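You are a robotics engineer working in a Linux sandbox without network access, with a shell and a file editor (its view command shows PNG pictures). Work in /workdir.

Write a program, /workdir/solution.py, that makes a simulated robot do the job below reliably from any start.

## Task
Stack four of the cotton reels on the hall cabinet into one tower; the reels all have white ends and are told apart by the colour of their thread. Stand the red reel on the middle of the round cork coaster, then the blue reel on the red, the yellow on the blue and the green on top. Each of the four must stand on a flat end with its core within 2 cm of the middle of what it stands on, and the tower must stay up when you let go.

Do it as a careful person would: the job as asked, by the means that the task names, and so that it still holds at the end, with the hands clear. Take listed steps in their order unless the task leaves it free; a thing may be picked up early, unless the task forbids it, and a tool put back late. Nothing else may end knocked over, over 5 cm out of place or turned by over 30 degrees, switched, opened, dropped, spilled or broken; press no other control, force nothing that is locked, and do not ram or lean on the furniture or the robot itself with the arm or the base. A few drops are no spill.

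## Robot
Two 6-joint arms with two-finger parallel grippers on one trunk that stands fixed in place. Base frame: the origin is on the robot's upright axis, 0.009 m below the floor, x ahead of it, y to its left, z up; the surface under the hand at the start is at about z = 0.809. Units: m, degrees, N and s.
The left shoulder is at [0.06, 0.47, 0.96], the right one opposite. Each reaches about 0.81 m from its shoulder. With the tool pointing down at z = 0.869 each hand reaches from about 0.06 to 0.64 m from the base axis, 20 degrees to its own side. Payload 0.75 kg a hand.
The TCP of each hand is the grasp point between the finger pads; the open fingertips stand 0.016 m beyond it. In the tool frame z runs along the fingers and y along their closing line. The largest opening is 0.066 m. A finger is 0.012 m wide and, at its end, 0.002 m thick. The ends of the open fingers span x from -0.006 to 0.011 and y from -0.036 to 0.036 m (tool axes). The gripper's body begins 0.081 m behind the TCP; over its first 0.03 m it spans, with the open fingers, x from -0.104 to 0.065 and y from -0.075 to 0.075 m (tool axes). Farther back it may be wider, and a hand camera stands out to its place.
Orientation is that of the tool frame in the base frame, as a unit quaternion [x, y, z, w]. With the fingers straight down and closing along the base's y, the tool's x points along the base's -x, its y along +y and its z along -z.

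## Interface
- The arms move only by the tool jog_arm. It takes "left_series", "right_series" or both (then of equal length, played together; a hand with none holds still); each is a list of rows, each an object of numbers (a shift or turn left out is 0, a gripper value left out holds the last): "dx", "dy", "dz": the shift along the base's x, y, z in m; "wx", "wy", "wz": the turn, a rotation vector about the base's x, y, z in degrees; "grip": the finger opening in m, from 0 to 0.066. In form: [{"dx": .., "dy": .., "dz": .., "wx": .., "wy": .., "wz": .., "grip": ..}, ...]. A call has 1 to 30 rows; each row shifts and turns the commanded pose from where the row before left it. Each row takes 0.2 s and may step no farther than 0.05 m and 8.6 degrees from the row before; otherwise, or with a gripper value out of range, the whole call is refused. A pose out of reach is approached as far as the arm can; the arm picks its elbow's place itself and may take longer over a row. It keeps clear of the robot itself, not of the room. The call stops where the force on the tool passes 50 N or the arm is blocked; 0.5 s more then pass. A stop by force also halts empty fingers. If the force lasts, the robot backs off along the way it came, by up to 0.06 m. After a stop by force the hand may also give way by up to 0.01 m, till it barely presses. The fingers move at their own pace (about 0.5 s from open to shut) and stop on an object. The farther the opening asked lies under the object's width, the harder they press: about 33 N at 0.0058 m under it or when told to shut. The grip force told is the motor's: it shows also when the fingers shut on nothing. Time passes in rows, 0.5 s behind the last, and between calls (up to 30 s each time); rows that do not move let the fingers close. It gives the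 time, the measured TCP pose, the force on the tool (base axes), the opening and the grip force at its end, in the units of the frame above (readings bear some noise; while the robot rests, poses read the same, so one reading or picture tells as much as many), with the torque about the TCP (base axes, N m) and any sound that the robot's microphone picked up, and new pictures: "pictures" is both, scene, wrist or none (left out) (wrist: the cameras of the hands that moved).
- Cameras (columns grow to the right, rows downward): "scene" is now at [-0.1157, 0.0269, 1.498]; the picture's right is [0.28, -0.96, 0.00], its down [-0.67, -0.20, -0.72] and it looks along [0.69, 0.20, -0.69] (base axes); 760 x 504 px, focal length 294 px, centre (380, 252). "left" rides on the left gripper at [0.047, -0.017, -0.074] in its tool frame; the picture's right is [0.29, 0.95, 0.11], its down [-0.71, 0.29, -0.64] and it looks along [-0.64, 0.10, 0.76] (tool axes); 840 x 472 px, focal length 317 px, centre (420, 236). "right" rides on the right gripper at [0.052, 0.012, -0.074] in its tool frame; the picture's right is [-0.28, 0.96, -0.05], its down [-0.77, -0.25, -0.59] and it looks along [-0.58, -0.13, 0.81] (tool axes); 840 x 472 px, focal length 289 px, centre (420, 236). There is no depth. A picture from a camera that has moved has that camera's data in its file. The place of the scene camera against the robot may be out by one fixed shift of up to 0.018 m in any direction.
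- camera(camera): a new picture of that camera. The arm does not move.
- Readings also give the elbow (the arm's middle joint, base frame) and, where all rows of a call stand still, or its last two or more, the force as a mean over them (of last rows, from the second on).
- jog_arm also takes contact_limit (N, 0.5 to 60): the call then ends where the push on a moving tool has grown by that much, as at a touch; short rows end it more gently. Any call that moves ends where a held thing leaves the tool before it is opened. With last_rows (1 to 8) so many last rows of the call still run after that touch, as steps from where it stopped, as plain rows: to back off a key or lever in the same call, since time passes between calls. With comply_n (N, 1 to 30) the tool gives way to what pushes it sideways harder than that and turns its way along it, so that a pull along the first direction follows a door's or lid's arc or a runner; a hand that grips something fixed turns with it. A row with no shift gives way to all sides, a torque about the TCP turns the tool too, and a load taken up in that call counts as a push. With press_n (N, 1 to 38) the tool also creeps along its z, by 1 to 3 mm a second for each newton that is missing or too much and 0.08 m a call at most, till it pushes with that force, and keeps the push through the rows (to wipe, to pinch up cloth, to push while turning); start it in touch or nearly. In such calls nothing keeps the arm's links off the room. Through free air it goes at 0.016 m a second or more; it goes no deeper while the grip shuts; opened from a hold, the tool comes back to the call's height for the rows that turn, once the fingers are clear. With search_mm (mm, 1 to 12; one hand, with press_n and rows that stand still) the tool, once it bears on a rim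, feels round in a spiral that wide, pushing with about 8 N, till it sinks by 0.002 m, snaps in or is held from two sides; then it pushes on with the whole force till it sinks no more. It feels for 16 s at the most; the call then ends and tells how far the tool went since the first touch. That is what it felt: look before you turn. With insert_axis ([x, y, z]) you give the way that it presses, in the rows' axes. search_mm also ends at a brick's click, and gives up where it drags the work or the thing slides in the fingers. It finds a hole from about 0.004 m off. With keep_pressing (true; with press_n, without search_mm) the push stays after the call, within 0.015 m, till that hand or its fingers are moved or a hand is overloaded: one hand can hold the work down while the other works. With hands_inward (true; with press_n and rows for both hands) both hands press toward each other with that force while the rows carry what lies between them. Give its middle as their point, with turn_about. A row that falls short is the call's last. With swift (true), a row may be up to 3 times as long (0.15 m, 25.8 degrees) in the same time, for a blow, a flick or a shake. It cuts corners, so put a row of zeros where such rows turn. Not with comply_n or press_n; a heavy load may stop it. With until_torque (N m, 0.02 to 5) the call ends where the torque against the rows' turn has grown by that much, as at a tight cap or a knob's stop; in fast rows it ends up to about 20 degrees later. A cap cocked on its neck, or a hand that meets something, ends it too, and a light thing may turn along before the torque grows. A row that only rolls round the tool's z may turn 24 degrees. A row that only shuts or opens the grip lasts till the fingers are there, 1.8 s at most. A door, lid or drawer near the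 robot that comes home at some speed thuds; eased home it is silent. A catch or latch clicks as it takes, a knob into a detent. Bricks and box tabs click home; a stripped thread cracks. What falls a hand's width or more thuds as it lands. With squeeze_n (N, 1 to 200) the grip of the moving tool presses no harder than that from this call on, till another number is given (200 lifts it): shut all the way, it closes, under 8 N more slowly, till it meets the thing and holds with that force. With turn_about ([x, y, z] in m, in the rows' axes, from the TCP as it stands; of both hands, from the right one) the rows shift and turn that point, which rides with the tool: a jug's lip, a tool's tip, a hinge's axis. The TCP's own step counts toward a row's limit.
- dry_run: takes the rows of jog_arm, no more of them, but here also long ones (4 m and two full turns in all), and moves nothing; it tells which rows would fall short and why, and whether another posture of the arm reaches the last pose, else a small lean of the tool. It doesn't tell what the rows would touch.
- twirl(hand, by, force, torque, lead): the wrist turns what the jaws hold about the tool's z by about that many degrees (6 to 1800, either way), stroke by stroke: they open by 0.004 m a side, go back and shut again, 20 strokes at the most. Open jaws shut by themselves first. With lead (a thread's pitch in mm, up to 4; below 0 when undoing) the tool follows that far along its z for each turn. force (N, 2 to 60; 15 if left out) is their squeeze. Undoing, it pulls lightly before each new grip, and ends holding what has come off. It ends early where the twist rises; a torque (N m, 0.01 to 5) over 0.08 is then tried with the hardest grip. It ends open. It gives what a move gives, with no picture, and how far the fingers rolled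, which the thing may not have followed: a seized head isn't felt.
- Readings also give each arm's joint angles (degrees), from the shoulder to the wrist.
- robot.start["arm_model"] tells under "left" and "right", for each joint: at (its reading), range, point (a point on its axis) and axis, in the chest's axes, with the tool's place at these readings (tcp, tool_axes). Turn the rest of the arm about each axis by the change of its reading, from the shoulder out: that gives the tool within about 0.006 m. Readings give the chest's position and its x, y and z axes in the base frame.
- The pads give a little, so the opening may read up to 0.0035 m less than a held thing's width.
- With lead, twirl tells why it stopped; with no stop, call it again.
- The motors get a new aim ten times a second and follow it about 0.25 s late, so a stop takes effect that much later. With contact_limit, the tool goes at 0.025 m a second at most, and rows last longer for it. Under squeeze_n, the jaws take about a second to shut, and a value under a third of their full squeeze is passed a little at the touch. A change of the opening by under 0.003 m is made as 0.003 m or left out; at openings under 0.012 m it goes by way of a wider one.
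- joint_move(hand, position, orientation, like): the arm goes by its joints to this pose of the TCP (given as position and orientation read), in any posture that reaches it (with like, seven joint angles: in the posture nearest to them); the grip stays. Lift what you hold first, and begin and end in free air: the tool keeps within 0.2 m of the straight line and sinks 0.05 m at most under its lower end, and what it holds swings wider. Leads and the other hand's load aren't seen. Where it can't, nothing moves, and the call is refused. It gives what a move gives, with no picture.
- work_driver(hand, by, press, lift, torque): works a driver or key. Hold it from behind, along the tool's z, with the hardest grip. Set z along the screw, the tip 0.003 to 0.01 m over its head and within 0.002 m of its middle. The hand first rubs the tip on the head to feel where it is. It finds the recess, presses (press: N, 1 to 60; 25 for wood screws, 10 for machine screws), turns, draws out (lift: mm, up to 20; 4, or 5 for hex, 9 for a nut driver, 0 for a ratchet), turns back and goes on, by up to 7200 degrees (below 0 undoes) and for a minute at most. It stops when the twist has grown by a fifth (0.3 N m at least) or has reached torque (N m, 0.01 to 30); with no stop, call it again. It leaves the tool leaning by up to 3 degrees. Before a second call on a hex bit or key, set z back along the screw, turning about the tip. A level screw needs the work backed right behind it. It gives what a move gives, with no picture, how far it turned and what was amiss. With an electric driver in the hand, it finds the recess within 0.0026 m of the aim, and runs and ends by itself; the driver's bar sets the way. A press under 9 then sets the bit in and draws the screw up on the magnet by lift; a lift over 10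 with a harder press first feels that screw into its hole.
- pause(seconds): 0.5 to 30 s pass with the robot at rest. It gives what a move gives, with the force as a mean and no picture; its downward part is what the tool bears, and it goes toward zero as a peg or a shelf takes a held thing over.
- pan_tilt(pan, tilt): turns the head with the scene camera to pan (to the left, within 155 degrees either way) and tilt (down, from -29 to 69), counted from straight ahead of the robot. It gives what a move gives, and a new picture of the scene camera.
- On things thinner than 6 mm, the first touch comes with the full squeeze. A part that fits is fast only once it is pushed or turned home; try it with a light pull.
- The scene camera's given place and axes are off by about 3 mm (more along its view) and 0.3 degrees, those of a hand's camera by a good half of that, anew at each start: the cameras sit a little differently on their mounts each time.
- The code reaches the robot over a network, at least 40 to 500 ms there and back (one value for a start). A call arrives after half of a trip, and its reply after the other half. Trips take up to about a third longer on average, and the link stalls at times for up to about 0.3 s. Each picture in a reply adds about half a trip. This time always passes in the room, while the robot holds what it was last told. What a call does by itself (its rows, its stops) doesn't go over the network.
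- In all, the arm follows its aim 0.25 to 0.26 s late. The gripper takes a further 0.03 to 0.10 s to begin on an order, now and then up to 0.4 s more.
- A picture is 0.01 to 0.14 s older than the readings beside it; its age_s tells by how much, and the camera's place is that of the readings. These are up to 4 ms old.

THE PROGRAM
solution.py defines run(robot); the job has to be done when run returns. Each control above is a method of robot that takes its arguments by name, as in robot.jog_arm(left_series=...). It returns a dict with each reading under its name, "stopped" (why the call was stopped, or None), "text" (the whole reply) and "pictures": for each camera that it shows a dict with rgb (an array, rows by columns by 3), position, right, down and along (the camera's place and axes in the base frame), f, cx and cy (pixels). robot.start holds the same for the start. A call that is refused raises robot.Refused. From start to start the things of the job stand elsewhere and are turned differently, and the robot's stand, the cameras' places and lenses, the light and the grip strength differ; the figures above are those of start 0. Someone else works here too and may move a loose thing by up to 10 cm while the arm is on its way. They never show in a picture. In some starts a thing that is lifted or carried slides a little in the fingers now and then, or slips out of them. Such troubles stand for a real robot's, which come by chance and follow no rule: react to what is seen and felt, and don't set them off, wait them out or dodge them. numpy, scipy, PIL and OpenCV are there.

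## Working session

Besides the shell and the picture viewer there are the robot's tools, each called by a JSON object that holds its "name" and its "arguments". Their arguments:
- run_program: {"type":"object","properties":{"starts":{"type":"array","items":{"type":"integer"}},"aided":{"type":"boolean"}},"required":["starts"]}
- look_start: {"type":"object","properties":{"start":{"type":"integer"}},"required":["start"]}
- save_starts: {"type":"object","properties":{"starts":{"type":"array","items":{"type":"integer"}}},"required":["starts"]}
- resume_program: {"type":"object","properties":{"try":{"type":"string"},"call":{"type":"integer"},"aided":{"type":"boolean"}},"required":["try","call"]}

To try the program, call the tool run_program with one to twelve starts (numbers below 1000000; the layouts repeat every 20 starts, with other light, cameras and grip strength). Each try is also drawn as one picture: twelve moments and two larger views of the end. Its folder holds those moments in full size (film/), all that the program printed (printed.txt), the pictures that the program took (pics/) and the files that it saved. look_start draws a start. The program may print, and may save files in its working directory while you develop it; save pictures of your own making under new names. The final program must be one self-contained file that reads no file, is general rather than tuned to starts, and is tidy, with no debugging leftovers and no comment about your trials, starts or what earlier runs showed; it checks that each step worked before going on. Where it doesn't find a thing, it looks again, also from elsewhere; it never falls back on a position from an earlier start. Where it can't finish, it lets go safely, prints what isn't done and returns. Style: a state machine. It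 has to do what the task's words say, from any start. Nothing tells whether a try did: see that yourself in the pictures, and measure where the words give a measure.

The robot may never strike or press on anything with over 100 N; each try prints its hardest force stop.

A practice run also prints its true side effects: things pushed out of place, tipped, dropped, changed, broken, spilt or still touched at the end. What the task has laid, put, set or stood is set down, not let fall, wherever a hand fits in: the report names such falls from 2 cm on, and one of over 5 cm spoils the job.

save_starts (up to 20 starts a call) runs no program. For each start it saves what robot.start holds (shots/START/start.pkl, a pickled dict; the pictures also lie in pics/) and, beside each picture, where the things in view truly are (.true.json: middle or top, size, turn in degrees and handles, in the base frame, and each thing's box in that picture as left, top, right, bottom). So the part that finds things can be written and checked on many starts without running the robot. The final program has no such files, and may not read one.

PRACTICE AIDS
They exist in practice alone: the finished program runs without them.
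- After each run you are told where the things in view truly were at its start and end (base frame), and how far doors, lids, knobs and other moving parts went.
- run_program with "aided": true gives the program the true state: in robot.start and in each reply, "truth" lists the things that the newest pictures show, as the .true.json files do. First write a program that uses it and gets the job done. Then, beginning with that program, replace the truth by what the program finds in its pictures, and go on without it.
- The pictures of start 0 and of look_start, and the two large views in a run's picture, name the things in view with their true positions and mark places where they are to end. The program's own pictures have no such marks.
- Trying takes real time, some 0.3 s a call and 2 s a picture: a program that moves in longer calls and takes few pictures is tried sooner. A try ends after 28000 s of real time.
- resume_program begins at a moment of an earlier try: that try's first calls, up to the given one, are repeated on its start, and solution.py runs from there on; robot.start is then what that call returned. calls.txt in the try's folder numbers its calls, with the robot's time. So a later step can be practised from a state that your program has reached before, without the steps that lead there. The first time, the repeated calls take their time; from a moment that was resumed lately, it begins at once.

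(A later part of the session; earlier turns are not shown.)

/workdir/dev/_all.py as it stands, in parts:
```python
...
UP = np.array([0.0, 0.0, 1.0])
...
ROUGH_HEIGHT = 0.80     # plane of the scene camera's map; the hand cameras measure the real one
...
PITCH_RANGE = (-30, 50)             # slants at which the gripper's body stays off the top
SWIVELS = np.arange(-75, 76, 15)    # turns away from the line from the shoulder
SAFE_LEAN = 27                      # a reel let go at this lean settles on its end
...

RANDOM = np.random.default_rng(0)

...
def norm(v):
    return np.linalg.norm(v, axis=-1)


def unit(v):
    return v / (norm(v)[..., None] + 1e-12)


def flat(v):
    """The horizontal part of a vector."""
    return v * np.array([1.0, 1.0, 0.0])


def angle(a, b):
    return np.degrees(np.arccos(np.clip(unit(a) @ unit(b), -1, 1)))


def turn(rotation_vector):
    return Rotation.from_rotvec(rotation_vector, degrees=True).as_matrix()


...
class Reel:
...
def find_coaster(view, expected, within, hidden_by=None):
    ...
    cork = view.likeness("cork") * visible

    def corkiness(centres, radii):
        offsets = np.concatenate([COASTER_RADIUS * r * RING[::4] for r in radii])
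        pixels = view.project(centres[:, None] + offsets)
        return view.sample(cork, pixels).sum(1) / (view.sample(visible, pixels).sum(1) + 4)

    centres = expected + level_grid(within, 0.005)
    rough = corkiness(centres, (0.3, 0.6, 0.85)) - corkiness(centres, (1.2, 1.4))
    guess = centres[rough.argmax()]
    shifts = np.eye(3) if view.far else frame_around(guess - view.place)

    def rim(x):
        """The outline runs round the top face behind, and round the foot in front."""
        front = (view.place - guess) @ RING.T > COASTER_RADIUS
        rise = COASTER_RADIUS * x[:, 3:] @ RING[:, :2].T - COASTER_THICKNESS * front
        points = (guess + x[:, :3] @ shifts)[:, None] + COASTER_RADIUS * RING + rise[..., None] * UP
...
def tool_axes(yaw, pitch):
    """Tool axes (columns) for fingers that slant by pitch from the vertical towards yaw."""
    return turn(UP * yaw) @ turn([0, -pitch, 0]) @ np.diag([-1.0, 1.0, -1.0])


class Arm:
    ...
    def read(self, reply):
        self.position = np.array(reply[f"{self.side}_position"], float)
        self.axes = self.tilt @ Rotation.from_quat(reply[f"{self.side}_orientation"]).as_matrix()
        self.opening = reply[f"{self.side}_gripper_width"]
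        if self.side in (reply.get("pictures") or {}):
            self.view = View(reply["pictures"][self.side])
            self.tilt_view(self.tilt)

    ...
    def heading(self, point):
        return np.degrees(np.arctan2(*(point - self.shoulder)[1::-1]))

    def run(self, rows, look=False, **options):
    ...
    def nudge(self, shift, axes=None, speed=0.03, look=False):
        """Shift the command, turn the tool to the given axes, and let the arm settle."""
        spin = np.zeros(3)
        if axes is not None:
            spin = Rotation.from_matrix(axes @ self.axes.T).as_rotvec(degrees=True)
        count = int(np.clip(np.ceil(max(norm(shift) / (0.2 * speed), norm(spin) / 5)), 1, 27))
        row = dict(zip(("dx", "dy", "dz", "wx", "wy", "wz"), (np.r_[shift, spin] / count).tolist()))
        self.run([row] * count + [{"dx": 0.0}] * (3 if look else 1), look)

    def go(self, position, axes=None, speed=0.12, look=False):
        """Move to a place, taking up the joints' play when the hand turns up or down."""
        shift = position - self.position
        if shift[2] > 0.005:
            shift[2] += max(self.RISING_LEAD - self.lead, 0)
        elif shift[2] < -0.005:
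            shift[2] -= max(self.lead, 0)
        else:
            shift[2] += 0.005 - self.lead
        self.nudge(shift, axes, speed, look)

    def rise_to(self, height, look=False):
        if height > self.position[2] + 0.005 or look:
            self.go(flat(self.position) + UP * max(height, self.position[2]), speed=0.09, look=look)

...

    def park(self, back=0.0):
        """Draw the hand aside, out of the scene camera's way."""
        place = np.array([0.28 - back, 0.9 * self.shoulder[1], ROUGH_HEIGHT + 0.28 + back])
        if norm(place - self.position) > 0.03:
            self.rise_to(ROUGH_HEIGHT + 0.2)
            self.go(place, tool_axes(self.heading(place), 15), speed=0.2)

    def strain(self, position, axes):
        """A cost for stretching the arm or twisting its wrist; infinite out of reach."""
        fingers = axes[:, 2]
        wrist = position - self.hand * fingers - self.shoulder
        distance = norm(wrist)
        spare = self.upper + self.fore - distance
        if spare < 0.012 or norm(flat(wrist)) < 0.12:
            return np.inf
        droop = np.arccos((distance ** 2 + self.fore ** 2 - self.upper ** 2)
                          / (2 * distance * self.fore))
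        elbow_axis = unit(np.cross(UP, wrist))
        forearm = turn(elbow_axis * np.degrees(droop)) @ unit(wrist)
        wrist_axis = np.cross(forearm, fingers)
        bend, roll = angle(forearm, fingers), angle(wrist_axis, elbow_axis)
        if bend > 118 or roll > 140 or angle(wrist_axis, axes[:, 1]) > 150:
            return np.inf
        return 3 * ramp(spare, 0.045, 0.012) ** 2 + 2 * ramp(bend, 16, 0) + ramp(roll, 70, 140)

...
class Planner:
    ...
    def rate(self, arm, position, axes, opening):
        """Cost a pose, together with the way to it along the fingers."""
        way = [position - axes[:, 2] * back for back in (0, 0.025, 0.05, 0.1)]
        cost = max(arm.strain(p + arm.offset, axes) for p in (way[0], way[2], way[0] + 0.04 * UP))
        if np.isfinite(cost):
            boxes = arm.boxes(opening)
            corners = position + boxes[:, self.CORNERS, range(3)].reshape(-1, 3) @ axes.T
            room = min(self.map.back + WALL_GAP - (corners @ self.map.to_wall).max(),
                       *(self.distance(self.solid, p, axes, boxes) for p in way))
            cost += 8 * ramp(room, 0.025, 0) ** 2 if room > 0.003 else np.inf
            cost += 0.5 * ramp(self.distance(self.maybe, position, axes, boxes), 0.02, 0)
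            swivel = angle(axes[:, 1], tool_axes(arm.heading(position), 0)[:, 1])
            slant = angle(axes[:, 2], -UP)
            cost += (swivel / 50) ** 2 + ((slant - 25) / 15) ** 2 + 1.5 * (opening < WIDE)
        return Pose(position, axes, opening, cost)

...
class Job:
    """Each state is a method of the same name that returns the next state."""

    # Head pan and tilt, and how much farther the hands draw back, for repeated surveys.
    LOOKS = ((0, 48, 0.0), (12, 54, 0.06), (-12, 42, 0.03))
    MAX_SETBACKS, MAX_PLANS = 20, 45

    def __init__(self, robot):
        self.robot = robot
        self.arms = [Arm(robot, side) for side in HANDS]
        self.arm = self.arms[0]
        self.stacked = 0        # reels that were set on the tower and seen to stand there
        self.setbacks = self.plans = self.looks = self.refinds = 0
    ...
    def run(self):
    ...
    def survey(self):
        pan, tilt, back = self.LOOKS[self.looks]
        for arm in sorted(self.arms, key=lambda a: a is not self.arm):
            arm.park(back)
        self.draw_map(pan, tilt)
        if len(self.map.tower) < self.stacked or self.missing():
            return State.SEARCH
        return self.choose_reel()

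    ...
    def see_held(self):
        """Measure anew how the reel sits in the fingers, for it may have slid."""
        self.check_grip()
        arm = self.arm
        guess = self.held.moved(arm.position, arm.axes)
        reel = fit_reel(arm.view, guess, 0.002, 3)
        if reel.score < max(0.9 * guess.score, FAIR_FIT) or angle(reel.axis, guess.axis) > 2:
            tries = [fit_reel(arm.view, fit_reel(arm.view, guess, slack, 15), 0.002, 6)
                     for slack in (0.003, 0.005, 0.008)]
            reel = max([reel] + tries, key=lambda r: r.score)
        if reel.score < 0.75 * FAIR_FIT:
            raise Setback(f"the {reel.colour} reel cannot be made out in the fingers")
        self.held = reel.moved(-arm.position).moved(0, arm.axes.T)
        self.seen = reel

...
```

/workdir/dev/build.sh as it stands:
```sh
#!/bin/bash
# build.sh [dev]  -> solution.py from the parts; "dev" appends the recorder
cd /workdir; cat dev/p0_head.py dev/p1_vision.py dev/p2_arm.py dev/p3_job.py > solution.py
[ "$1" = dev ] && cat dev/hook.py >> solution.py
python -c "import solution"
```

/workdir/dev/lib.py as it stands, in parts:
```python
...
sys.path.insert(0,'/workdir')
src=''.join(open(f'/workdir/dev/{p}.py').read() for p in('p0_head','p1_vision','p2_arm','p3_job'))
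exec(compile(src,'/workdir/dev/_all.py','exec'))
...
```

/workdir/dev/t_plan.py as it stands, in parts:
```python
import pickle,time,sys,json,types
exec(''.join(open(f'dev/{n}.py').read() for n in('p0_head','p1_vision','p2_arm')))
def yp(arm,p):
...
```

View /tmp/a.png

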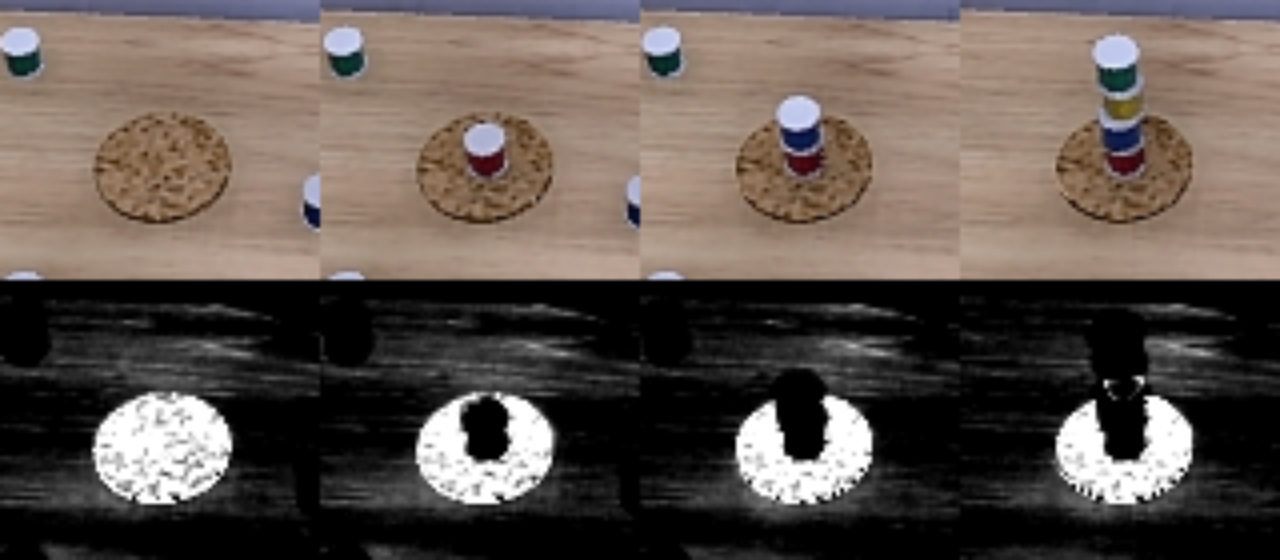

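```bash
cd /workdir && cat > /tmp/e.py <<'E'
import re
def sub(f,a,b):
    s=open(f).read(); assert s.count(a)==1,(f,a,s.count(a)); open(f,'w').write(s.replace(a,b))
H,V,A,J=('/workdir/dev/'+n+'.py' for n in('p0_head','p1_vision','p2_arm','p3_job'))
E
cat > /tmp/a.py <<'E'
from e import *
sub(V,"corkiness(centres, (0.3, 0.6, 0.85)) - corkiness(centres, (1.2, 1.4))","corkiness(centres, (0.6, 0.8, 0.9)) - corkiness(centres, (1.12, 1.3))")
sub(H,"SWIVELS = np.arange(-75, 76, 15)    # turns away from the line from the shoulder","SWIVELS = np.arange(-105, 106, 15)  # turns away from the line from the shoulder")
sub(H,"RANDOM =","""# Least forward lean of each upper arm, degrees: a boiler hangs just behind the left shoulder.
ARM_LEAN = {"left": 9, "right": -20}

RANDOM =""")
sub(A,"""        row = dict(zip(("dx", "dy", "dz", "wx", "wy", "wz"), (np.r_[shift, spin] / count).tolist()))
        self.run([row] * count + [{"dx": 0.0}] * (3 if look else 1), look)
""","""        shares = np.linspace(0, 1, count + 1)[:, None]
        out = np.array([self.elbow_room(self.position + s * shift, turn(s * spin) @ self.axes)
                        for s in shares])
        ends = np.linspace(norm(out[0]), norm(out[-1]), count + 1)
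        path = shares * shift + unit(out) * np.maximum(norm(out) - ends, 0)[:, None]
        rows = [dict(zip(("dx", "dy", "dz", "wx", "wy", "wz"), np.r_[step, spin / count].tolist()))
                for step in np.diff(path, axis=0)]
        self.run(rows + [{"dx": 0.0}] * (3 if look else 1), look)
""")
sub(A,"""        shift = position - self.position
        if shift[2] > 0.005:""","""        shift = position - self.position
        shift += self.elbow_room(position, self.axes if axes is None else axes)
        if shift[2] > 0.005:""")
sub(A,"""        place = np.array([0.28 - back, 0.9 * self.shoulder[1], ROUGH_HEIGHT + 0.28 + back])
        if norm(place - self.position) > 0.03:
            self.rise_to(ROUGH_HEIGHT + 0.2)
            self.go(place, tool_axes(self.heading(place), 15), speed=0.2)
""","""        place = np.array([0.3, aside * self.shoulder[1], ROUGH_HEIGHT + 0.23])
        axes = tool_axes(self.heading(place), 0)
        place += self.elbow_room(place, axes)
        if norm(place - self.position) > 0.035:
            self.rise_to(ROUGH_HEIGHT + 0.2)
            self.go(place, axes, speed=0.17)

    def elbow_room(self, position, axes):
        \"\"\"The outward shift that a pose needs for the upper arm to keep its least lean.\"\"\"
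        wrist = position - self.hand * axes[:, 2] - self.shoulder
        lean = np.radians(ARM_LEAN[self.side])
        drop = min(abs(self.upper * np.cos(lean) - wrist[2]), self.fore)
        least = self.upper * np.sin(lean) + np.sqrt(self.fore ** 2 - drop ** 2)
        return unit(flat(wrist)) * max(least - norm(flat(wrist)), 0)
""")
sub(A,"def park(self, back=0.0):","def park(self, aside=0.73):")
sub(A,"""        if spare < 0.012 or norm(flat(wrist)) < 0.12:
            return np.inf""","""        if spare < 0.012 or norm(flat(wrist)) < 0.12 or self.elbow_room(position, axes).any():
            return np.inf""")
sub(A,"""        cost = max(arm.strain(p + arm.offset, axes) for p in (way[0], way[2], way[0] + 0.04 * UP))""",
"""        cost = max(arm.strain(p + arm.offset, axes) for p in (way[0], way[3], way[0] + 0.05 * UP))""")
sub(J,"""    # Head pan and tilt, and how much farther the hands draw back, for repeated surveys.
    LOOKS = ((0, 48, 0.0), (12, 54, 0.06), (-12, 42, 0.03))""","""    # Head pan and tilt, and how far aside the hands wait, for repeated surveys.
    LOOKS = ((0, 48, 0.73), (12, 54, 0.85), (-12, 42, 0.45))""")
sub(J,"pan, tilt, back =","pan, tilt, aside =")
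sub(J,"arm.park(back)","arm.park(aside)")
sub(J,"""            reel = max([reel] + tries, key=lambda r: r.score)""","""            reel = max([reel] + tries, key=lambda r: r.score - 6 * norm(r.centre - guess.centre)
                       - 0.003 * angle(r.axis, guess.axis))""")
E
python /tmp/a.py && dev/build.sh && cat dev/t_plan.py && time python dev/t_plan.py
```

```text
import pickle,time,sys,json,types
exec(''.join(open(f'dev/{n}.py').read() for n in('p0_head','p1_vision','p2_arm')))
def yp(arm,p):
    z=p.axes[:,2];y=p.axes[:,1];yaw=np.degrees(np.arctan2(-y[0],y[1]));return '%+d%s(%.1f)'%(round(yaw-arm.heading(p.position)),'n' if p.opening<WIDE else '',p.cost)
for i in range(20):
    s=pickle.load(open(f'shots/{i}/start.pkl','rb'));T=json.load(open(f'shots/{i}/pics/000_scene.true.json'))['things']
    t0=time.time();m=Map(View(s['pictures']['scene'],True));arms=[Arm(types.SimpleNamespace(start=s),h) for h in HANDS]
    co=np.array([t['centre'] for t in T if t['name']=='coaster'][0])+[0,0,.003]
    for a in arms:a.offset=co-m.coaster
    C=np.array([t['centre'] for t in T if 'drawer' not in t['name']]);rad=np.array([max(t['size'])*.65+.02 for t in T if 'size' in t]+[0]*5)[:len(C)]
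    m.clutter=m.clutter[(m.view.sample(m.view.rgb.max(2),m.view.project(m.clutter)[None])[0]>45)&(norm(flat(m.clutter[:,None]+co-m.coaster-C))<rad).any(1)]
    loose=[m.candidates[c][0] for c in ORDER];out=[]
    for k in range(4):
        P=Planner(m,loose[k],loose[k+1:]+m.tower,k);p=P.plan(arms,True)
        m.clutter=m.clutter_without([loose[k]])
        if p is None: out.append('NONE')
        else:
            r=P.release(p.arm,(loose[k].centre-p.grasp.position)@p.grasp.axes,UP@p.grasp.axes,p.goal)
            out.append(f"{p.arm.side[0]}{'' if p.to_tower else ' RELAY'} p{angle(p.grasp.axes[:,2],-UP):.0f} {yp(p.arm,p.grasp)} {yp(p.arm,r)}")
        m.tower.append(Reel(ORDER[k],m.coaster+UP*(.015+.03*k),UP))
    print(i,' | '.join(out),'%.0fs'%(time.time()-t0))
0 r p30 -15(0.2) +0(0.1) | l p25 +0(0.0) +0(0.4) | l p20 +30(0.5) +0(0.5) | l p30 +15(0.6) +0(0.5) 4s
1 l p25 +0(0.0) +0(0.0) | l p25 +15(0.1) +0(0.4) | l p25 +60(1.4) +0(0.4) | l p25 +15(0.3) +0(0.4) 3s
2 r p25 +0(0.0) +0(0.0) | r p35 +0(0.9) +0(0.8) | l p20 +0(0.1) +0(0.5) | l p25 +15(0.2) +0(0.4) 3s
3 l p25 +0(0.2) +0(0.0) | l p25 +0(0.0) +0(0.4) | l p15 -15(0.8) +0(0.8) | l p25 +0(0.0) +0(0.4) 3s
4 r p25 -15(0.2) +0(0.0) | r p25 +0(0.0) +0(0.4) | l p20 +0(0.1) +0(0.5) | l p20 +15(0.2) +0(0.5) 3s
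5 l p30 +0(0.1) +0(0.1) | l p30 +0(0.7) +0(0.5) | l p25 +30(0.7) +0(0.4) | l p25 -15(0.6) +0(0.9) 4s
6 r p15 +45(4.3) +0(0.4) | r p25 +0(0.2) +0(0.4) | r p25 +0(0.0) +0(0.4) | l p25 +0(0.0) +0(0.4) 4s
7 l p30 +0(0.4) +0(0.1) | r p30 +0(0.1) +0(1.0) | l p25 +0(0.0) +0(0.4) | l p25 -15(0.1) +0(0.4) 3s
8 l p25 +0(0.0) +0(0.0) | l p25 +0(0.0) +0(0.4) | l p20 -15(0.6) +0(0.5) | l p25 +0(0.0) +0(0.4) 3s
9 l p25 +0(0.0) +0(0.0) | r p35 +0(0.4) +0(0.9) | l p25 -45(1.3) +0(0.4) | l p40 +30(2.1) +0(1.3) 3s
10 l p25 +0(0.0) +0(0.0) | l p35 +45(1.3) +15(0.9) | l p20 +0(0.1) +0(0.5) | l p25 +0(0.0) +0(0.4) 3s
11 r p35 -30(0.9) +0(1.3) | r p35 -30(0.8) +0(1.3) | r p35 +0(0.4) +0(1.3) | r p40 +0(1.8) +0(1.4) 3s
12 r p25 -15(0.1) +0(0.0) | r p25 +30(1.0) +0(0.4) | l p25 +30(0.7) +0(0.4) | l p25 +0(0.5) +0(0.4) 4s
13 l p25 +0(0.1) +0(0.0) | l p35 -15n(3.6) +0(0.8) | l p25 +0(0.0) +0(0.4) | l p25 +0(0.0) +0(0.4) 5s
14 l p25 +0(0.0) +0(0.2) | r p35 +0(0.4) +0(1.3) | l p30 -15(0.2) +0(0.5) | l p30 +0(0.2) +0(1.0) 3s
15 l p30 +0(0.1) -15(0.2) | l p30 +0(0.1) +0(0.5) | l p30 +30(0.5) +0(0.6) | l p30 +15(4.2) +0(1.0) 3s
16 l p35 +0(0.5) +0(0.4) | r p30 +15(0.9) +0(1.7) | l p25 +0(0.0) +0(0.4) | l p25 -30(0.9) +0(0.4) 4s
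17 r p25 +0(0.0) +0(0.0) | l p25 +0(0.0) +0(0.4) | l p20 -15(0.4) +0(0.5) | l p25 +0(0.5) +0(0.4) 3s
18 r p25 +0(0.0) +0(0.0) | r p30 +0(0.1) +0(0.5) | r p25 +0(0.0) +0(0.4) | l p30 +0(0.1) +0(0.5) 3s
19 l p35 +15(0.5) +0(0.7) | l p35 +0(0.4) +0(0.8) | r p35 +0(0.4) +0(0.8) | l p35 +15(1.2) +0(0.8) 4s
real	1m10.547s
user	1m9.717s
sys	0m1.168s
```

```bash
cd /workdir && dev/build.sh dev
```

```text
(no output)
```

{"name": "run_program", "arguments": {"starts": [1,2,3,4,5,6], "aided": true}}

```text
start 1: the program ran to its end; ended at 273 s after 122 calls; force stops 0; side effects: none; picture: runs/007_start1/film.png
truly, at the start (base frame, m): cotton reel middle [0.272, -0.057, 0.812], turned -106.0 degrees; coaster middle [0.395, 0.087, 0.8], turned 93.0 degrees; cotton reel middle [0.466, 0.005, 0.812], turned -106.0 degrees; cotton reel middle [0.279, 0.213, 0.812], turned 137.0 degrees; cotton reel middle [0.423, 0.259, 0.812], turned 139.0 degrees; cotton reel middle [0.307, 0.303, 0.812], turned 93.0 degrees; key bowl middle [0.431, -0.223, 0.812], turned 76.0 degrees; meter key middle [0.352, 0.439, 0.806], turned 71.0 degrees; top hall cabinet drawer middle [0.34, 0.085, 0.633], slid to 0.0 (shut 0.0, open 0.208)
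truly, at the end (base frame, m): cotton reel middle [0.393, 0.088, 0.818], turned -85.0 degrees; coaster middle [0.396, 0.087, 0.8], turned 93.0 degrees; cotton reel middle [0.393, 0.089, 0.848], turned -120.0 degrees; cotton reel middle [0.395, 0.088, 0.878], turned 74.0 degrees; cotton reel middle [0.392, 0.09, 0.908], turned 104.0 degrees; cotton reel middle [0.307, 0.303, 0.812], turned 93.0 degrees; meter key middle [0.352, 0.439, 0.806], turned 71.0 degrees; key bowl middle [0.431, -0.223, 0.812], turned 76.0 degrees; room thermostat dial middle [0.56, -0.355, 1.327], turned to 60.0 degrees (shut 0.0, open 240.0)
truly, parts that move: top hall cabinet drawer slides from 0 (shut) to 208 (open) mm: 0 at the start, 0 to 0 on the way, 0 at the end; room thermostat dial turns from 0 (shut) to 240 (open) degrees: 60 at the start, 60 to 60 on the way, 60 at the end; right hall cabinet door turns from 0 (shut) to 108 (open) degrees: 0 at the start, 0 to 0 on the way, 0 at the end; left hall cabinet door turns from 0 (shut) to 108 (open) degrees: 0 at the start, 0 to 0 on the way, 0 at the end
The red reel stands, 4.2 mm from the middle.
The blue reel stands, 1.7 mm from the middle.
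The yellow reel stands, 2.2 mm from the middle.
The green reel stands, 6.0 mm from the middle.
Done: the tower stands on the coaster, red, blue, yellow, green.

start 2: the program ran to its end; ended at 228 s after 112 calls; force stops 0; side effects: none; picture: runs/007_start2/film.png
truly, at the start (base frame, m): cotton reel middle [0.394, -0.134, 0.821], turned -154.0 degrees; coaster middle [0.423, 0.05, 0.809], turned -87.0 degrees; cotton reel middle [0.537, -0.015, 0.821], turned -119.0 degrees; cotton reel middle [0.304, 0.139, 0.821], turned -111.0 degrees; cotton reel middle [0.462, 0.205, 0.821], turned -126.0 degrees; key bowl middle [0.455, -0.307, 0.821], turned 131.0 degrees; cotton reel middle [0.365, 0.272, 0.821], turned 88.0 degrees; meter key middle [0.4, 0.376, 0.815], turned 96.0 degrees; ball sleeve middle [0.552, 0.388, 0.874], turned 23.0 degrees; top hall cabinet drawer middle [0.379, 0.051, 0.642], slid to 0.0 (shut 0.0, open 0.208)
truly, at the end (base frame, m): cotton reel middle [0.424, 0.051, 0.827], turned -144.0 degrees; coaster middle [0.424, 0.05, 0.809], turned -87.0 degrees; cotton reel middle [0.426, 0.053, 0.857], turned -107.0 degrees; cotton reel middle [0.425, 0.053, 0.887], turned -92.0 degrees; cotton reel middle [0.424, 0.054, 0.917], turned -142.0 degrees; cotton reel middle [0.365, 0.272, 0.821], turned 88.0 degrees; meter key middle [0.4, 0.376, 0.815], turned 96.0 degrees; ball sleeve middle [0.552, 0.388, 0.874], turned 23.0 degrees; key bowl middle [0.455, -0.307, 0.821], turned 131.0 degrees; room thermostat dial middle [0.559, -0.407, 1.336], turned to 60.0 degrees (shut 0.0, open 240.0)
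truly, parts that move: top hall cabinet drawer slides from 0 (shut) to 208 (open) mm: 0 at the start, 0 to 0 on the way, 0 at the end; room thermostat dial turns from 0 (shut) to 240 (open) degrees: 60 at the start, 60 to 60 on the way, 60 at the end; right hall cabinet door turns from 0 (shut) to 108 (open) degrees: 0 at the start, 0 to 0 on the way, 0 at the end; middle hall cabinet drawer slides from 0 (shut) to 208 (open) mm: 0 at the start, 0 to 0 on the way, 0 at the end
The red reel stands, 0.8 mm from the middle.
The blue reel stands, 3.6 mm from the middle.
The yellow reel stands, 0.9 mm from the middle.
The green reel stands, 0.5 mm from the middle.
Done: the tower stands on the coaster, red, blue, yellow, green.

start 3: the program ran to its end; ended at 223 s after 109 calls; force stops 0; side effects: none; picture: runs/007_start3/film.png
truly, at the start (base frame, m): cotton reel middle [0.366, -0.099, 0.806], turned -74.0 degrees; coaster middle [0.48, 0.088, 0.794], turned 121.0 degrees; cotton reel middle [0.37, 0.042, 0.806], turned 63.0 degrees; cotton reel middle [0.327, 0.209, 0.806], turned -85.0 degrees; cotton reel middle [0.456, 0.229, 0.806], turned -1.0 degrees; cotton reel middle [0.318, 0.297, 0.806], turned 93.0 degrees; key bowl middle [0.433, -0.272, 0.806], turned 104.0 degrees; meter key middle [0.27, 0.443, 0.8], turned 73.0 degrees; top hall cabinet drawer middle [0.351, 0.078, 0.627], slid to 0.0 (shut 0.0, open 0.208); jar lid middle [0.461, 0.531, 0.882], turned 53.0 degrees; preserve jar middle [0.461, 0.531, 0.833], turned 53.0 degrees
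truly, at the end (base frame, m): cotton reel middle [0.481, 0.088, 0.812], turned -55.0 degrees; coaster middle [0.48, 0.088, 0.794], turned 121.0 degrees; cotton reel middle [0.482, 0.085, 0.842], turned 76.0 degrees; cotton reel middle [0.484, 0.084, 0.872], turned -129.0 degrees; cotton reel middle [0.483, 0.082, 0.902], turned -11.0 degrees; cotton reel middle [0.318, 0.297, 0.806], turned 93.0 degrees; jar lid middle [0.461, 0.531, 0.882], turned 53.0 degrees; meter key middle [0.27, 0.443, 0.8], turned 73.0 degrees; key bowl middle [0.433, -0.272, 0.806], turned 104.0 degrees; preserve jar middle [0.461, 0.531, 0.833], turned 53.0 degrees; room thermostat dial middle [0.568, -0.363, 1.321], turned to 60.0 degrees (shut 0.0, open 240.0)
truly, parts that move: top hall cabinet drawer slides from 0 (shut) to 208 (open) mm: 0 at the start, 0 to 0 on the way, 0 at the end; room thermostat dial turns from 0 (shut) to 240 (open) degrees: 60 at the start, 60 to 60 on the way, 60 at the end; right hall cabinet door turns from 0 (shut) to 108 (open) degrees: 0 at the start, 0 to 0 on the way, 0 at the end
The red reel stands, 2.4 mm from the middle.
The blue reel stands, 3.3 mm from the middle.
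The yellow reel stands, 3.4 mm from the middle.
The green reel stands, 2.1 mm from the middle.
Done: the tower stands on the coaster, red, blue, yellow, green.

start 4: the program ran to its end; ended at 288 s after 118 calls; force stops 0; side effects: none; picture: runs/007_start4/film.png
truly, at the start (base frame, m): cotton reel middle [0.328, -0.138, 0.823], turned 12.0 degrees; coaster middle [0.447, 0.031, 0.811], turned -38.0 degrees; cotton reel middle [0.46, -0.084, 0.823], turned 87.0 degrees; cotton reel middle [0.338, 0.148, 0.823], turned 42.0 degrees; cotton reel middle [0.418, 0.191, 0.823], turned -9.0 degrees; key bowl middle [0.382, -0.307, 0.823], turned 63.0 degrees; cotton reel middle [0.327, 0.254, 0.823], turned 87.0 degrees; meter key middle [0.295, 0.337, 0.817], turned 106.0 degrees; top hall cabinet drawer middle [0.338, 0.033, 0.643], slid to 0.0 (shut 0.0, open 0.208); jar lid middle [0.512, 0.467, 0.899], turned 11.0 degrees; preserve jar middle [0.512, 0.467, 0.85], turned 11.0 degrees; first aid cabinet door middle [0.441, 0.178, 1.538], turned to 0.0 degrees (shut 0.0, open 105.0)
truly, at the end (base frame, m): cotton reel middle [0.447, 0.028, 0.829], turned 28.0 degrees; coaster middle [0.449, 0.03, 0.811], turned -38.0 degrees; cotton reel middle [0.447, 0.027, 0.859], turned 95.0 degrees; cotton reel middle [0.444, 0.029, 0.889], turned 41.0 degrees; cotton reel middle [0.447, 0.026, 0.919], turned -36.0 degrees; cotton reel middle [0.327, 0.254, 0.823], turned 87.0 degrees; meter key middle [0.295, 0.337, 0.817], turned 106.0 degrees; key bowl middle [0.382, -0.307, 0.823], turned 63.0 degrees; jar lid middle [0.512, 0.467, 0.899], turned 11.0 degrees; preserve jar middle [0.512, 0.467, 0.85], turned 11.0 degrees; room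 thermostat dial middle [0.513, -0.426, 1.338], turned to 60.0 degrees (shut 0.0, open 240.0)
truly, parts that move: top hall cabinet drawer slides from 0 (shut) to 208 (open) mm: 0 at the start, 0 to 0 on the way, 0 at the end; first aid cabinet door turns from 0 (shut) to 105 (open) degrees: 0 at the start, 0 to 0 on the way, 0 at the end; room thermostat dial turns from 0 (shut) to 240 (open) degrees: 60 at the start, 60 to 60 on the way, 60 at the end; right hall cabinet door turns from 0 (shut) to 108 (open) degrees: 0 at the start, 0 to 0 on the way, 0 at the end
The red reel stands, 0.9 mm from the middle.
The blue reel stands, 0.8 mm from the middle.
The yellow reel stands, 0.9 mm from the middle.
The green reel stands, 4.4 mm from the middle.
Done: the tower stands on the coaster, red, blue, yellow, green.

start 5: the program ran to its end; ended at 229 s after 117 calls; force stops 0; side effects: none; picture: runs/007_start5/film.png
truly, at the start (base frame, m): cotton reel middle [0.314, -0.131, 0.823], turned -166.0 degrees; coaster middle [0.488, 0.017, 0.811], turned -143.0 degrees; cotton reel middle [0.4, -0.102, 0.823], turned 142.0 degrees; cotton reel middle [0.352, 0.147, 0.823], turned -6.0 degrees; cotton reel middle [0.412, 0.174, 0.823], turned 44.0 degrees; cotton reel middle [0.358, 0.239, 0.823], turned 89.0 degrees; meter key middle [0.427, 0.35, 0.817], turned 123.0 degrees; key bowl middle [0.406, -0.255, 0.823], turned 122.0 degrees; top hall cabinet drawer middle [0.376, 0.019, 0.643], slid to 0.0 (shut 0.0, open 0.208); glue stick middle [0.5, 0.442, 0.856], turned -124.0 degrees
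truly, at the end (base frame, m): cotton reel middle [0.483, 0.019, 0.829], turned -141.0 degrees; coaster middle [0.484, 0.021, 0.811], turned -142.0 degrees; cotton reel middle [0.485, 0.017, 0.859], turned 154.0 degrees; cotton reel middle [0.485, 0.017, 0.889], turned -35.0 degrees; cotton reel middle [0.486, 0.017, 0.919], turned 53.0 degrees; cotton reel middle [0.358, 0.239, 0.823], turned 89.0 degrees; meter key middle [0.427, 0.35, 0.817], turned 123.0 degrees; key bowl middle [0.406, -0.255, 0.823], turned 122.0 degrees; glue stick middle [0.5, 0.442, 0.856], turned -124.0 degrees; room thermostat dial middle [0.563, -0.436, 1.338], turned to 60.0 degrees (shut 0.0, open 240.0)
truly, parts that move: top hall cabinet drawer slides from 0 (shut) to 208 (open) mm: 0 at the start, 0 to 0 on the way, 0 at the end; room thermostat dial turns from 0 (shut) to 240 (open) degrees: 60 at the start, 60 to 60 on the way, 60 at the end; right hall cabinet door turns from 0 (shut) to 108 (open) degrees: 0 at the start, 0 to 0 on the way, 0 at the end; left hall cabinet door turns from 0 (shut) to 108 (open) degrees: 0 at the start, 0 to 0 on the way, 0 at the end
The red reel stands, 0.2 mm from the middle.
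The blue reel stands, 4.3 mm from the middle.
The yellow reel stands, 0.7 mm from the middle.
The green reel stands, 2.0 mm from the middle.
Done: the tower stands on the coaster, red, blue, yellow, green.

start 6: the program ran to its end; ended at 220 s after 108 calls; force stops 0; side effects: none; picture: runs/007_start6/film.png
truly, at the start (base frame, m): cotton reel middle [0.368, -0.173, 0.818], turned -137.0 degrees; coaster middle [0.411, 0.0, 0.806], turned -88.0 degrees; cotton reel middle [0.433, -0.12, 0.818], turned -135.0 degrees; cotton reel middle [0.252, 0.059, 0.818], turned 129.0 degrees; cotton reel middle [0.447, 0.164, 0.818], turned -153.0 degrees; cotton reel middle [0.307, 0.225, 0.818], turned 89.0 degrees; key bowl middle [0.363, -0.295, 0.818], turned 86.0 degrees; meter key middle [0.329, 0.373, 0.812], turned 142.0 degrees; top hall cabinet drawer middle [0.327, 0.005, 0.638], slid to 0.0 (shut 0.0, open 0.208)
truly, at the end (base frame, m): cotton reel middle [0.414, 0.003, 0.824], turned -173.0 degrees; coaster middle [0.411, 0.0, 0.806], turned -88.0 degrees; cotton reel middle [0.411, 0.0, 0.854], turned -141.0 degrees; cotton reel middle [0.41, 0.0, 0.884], turned 112.0 degrees; cotton reel middle [0.411, -0.002, 0.914], turned -169.0 degrees; meter key middle [0.329, 0.373, 0.812], turned 142.0 degrees; key bowl middle [0.363, -0.295, 0.818], turned 86.0 degrees; cotton reel middle [0.307, 0.225, 0.818], turned 89.0 degrees; room thermostat dial middle [0.519, -0.447, 1.333], turned to 60.0 degrees (shut 0.0, open 240.0)
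truly, parts that move: top hall cabinet drawer slides from 0 (shut) to 208 (open) mm: 0 at the start, 0 to 0 on the way, 0 at the end; room thermostat dial turns from 0 (shut) to 240 (open) degrees: 60 at the start, 60 to 60 on the way, 60 at the end; right hall cabinet door turns from 0 (shut) to 108 (open) degrees: 0 at the start, 0 to 0 on the way, 0 at the end
The red reel stands, 5.0 mm from the middle.
The blue reel stands, 2.2 mm from the middle.
The yellow reel stands, 0.1 mm from the middle.
The green reel stands, 0.6 mm from the middle.
Done: the tower stands on the coaster, red, blue, yellow, green.
```

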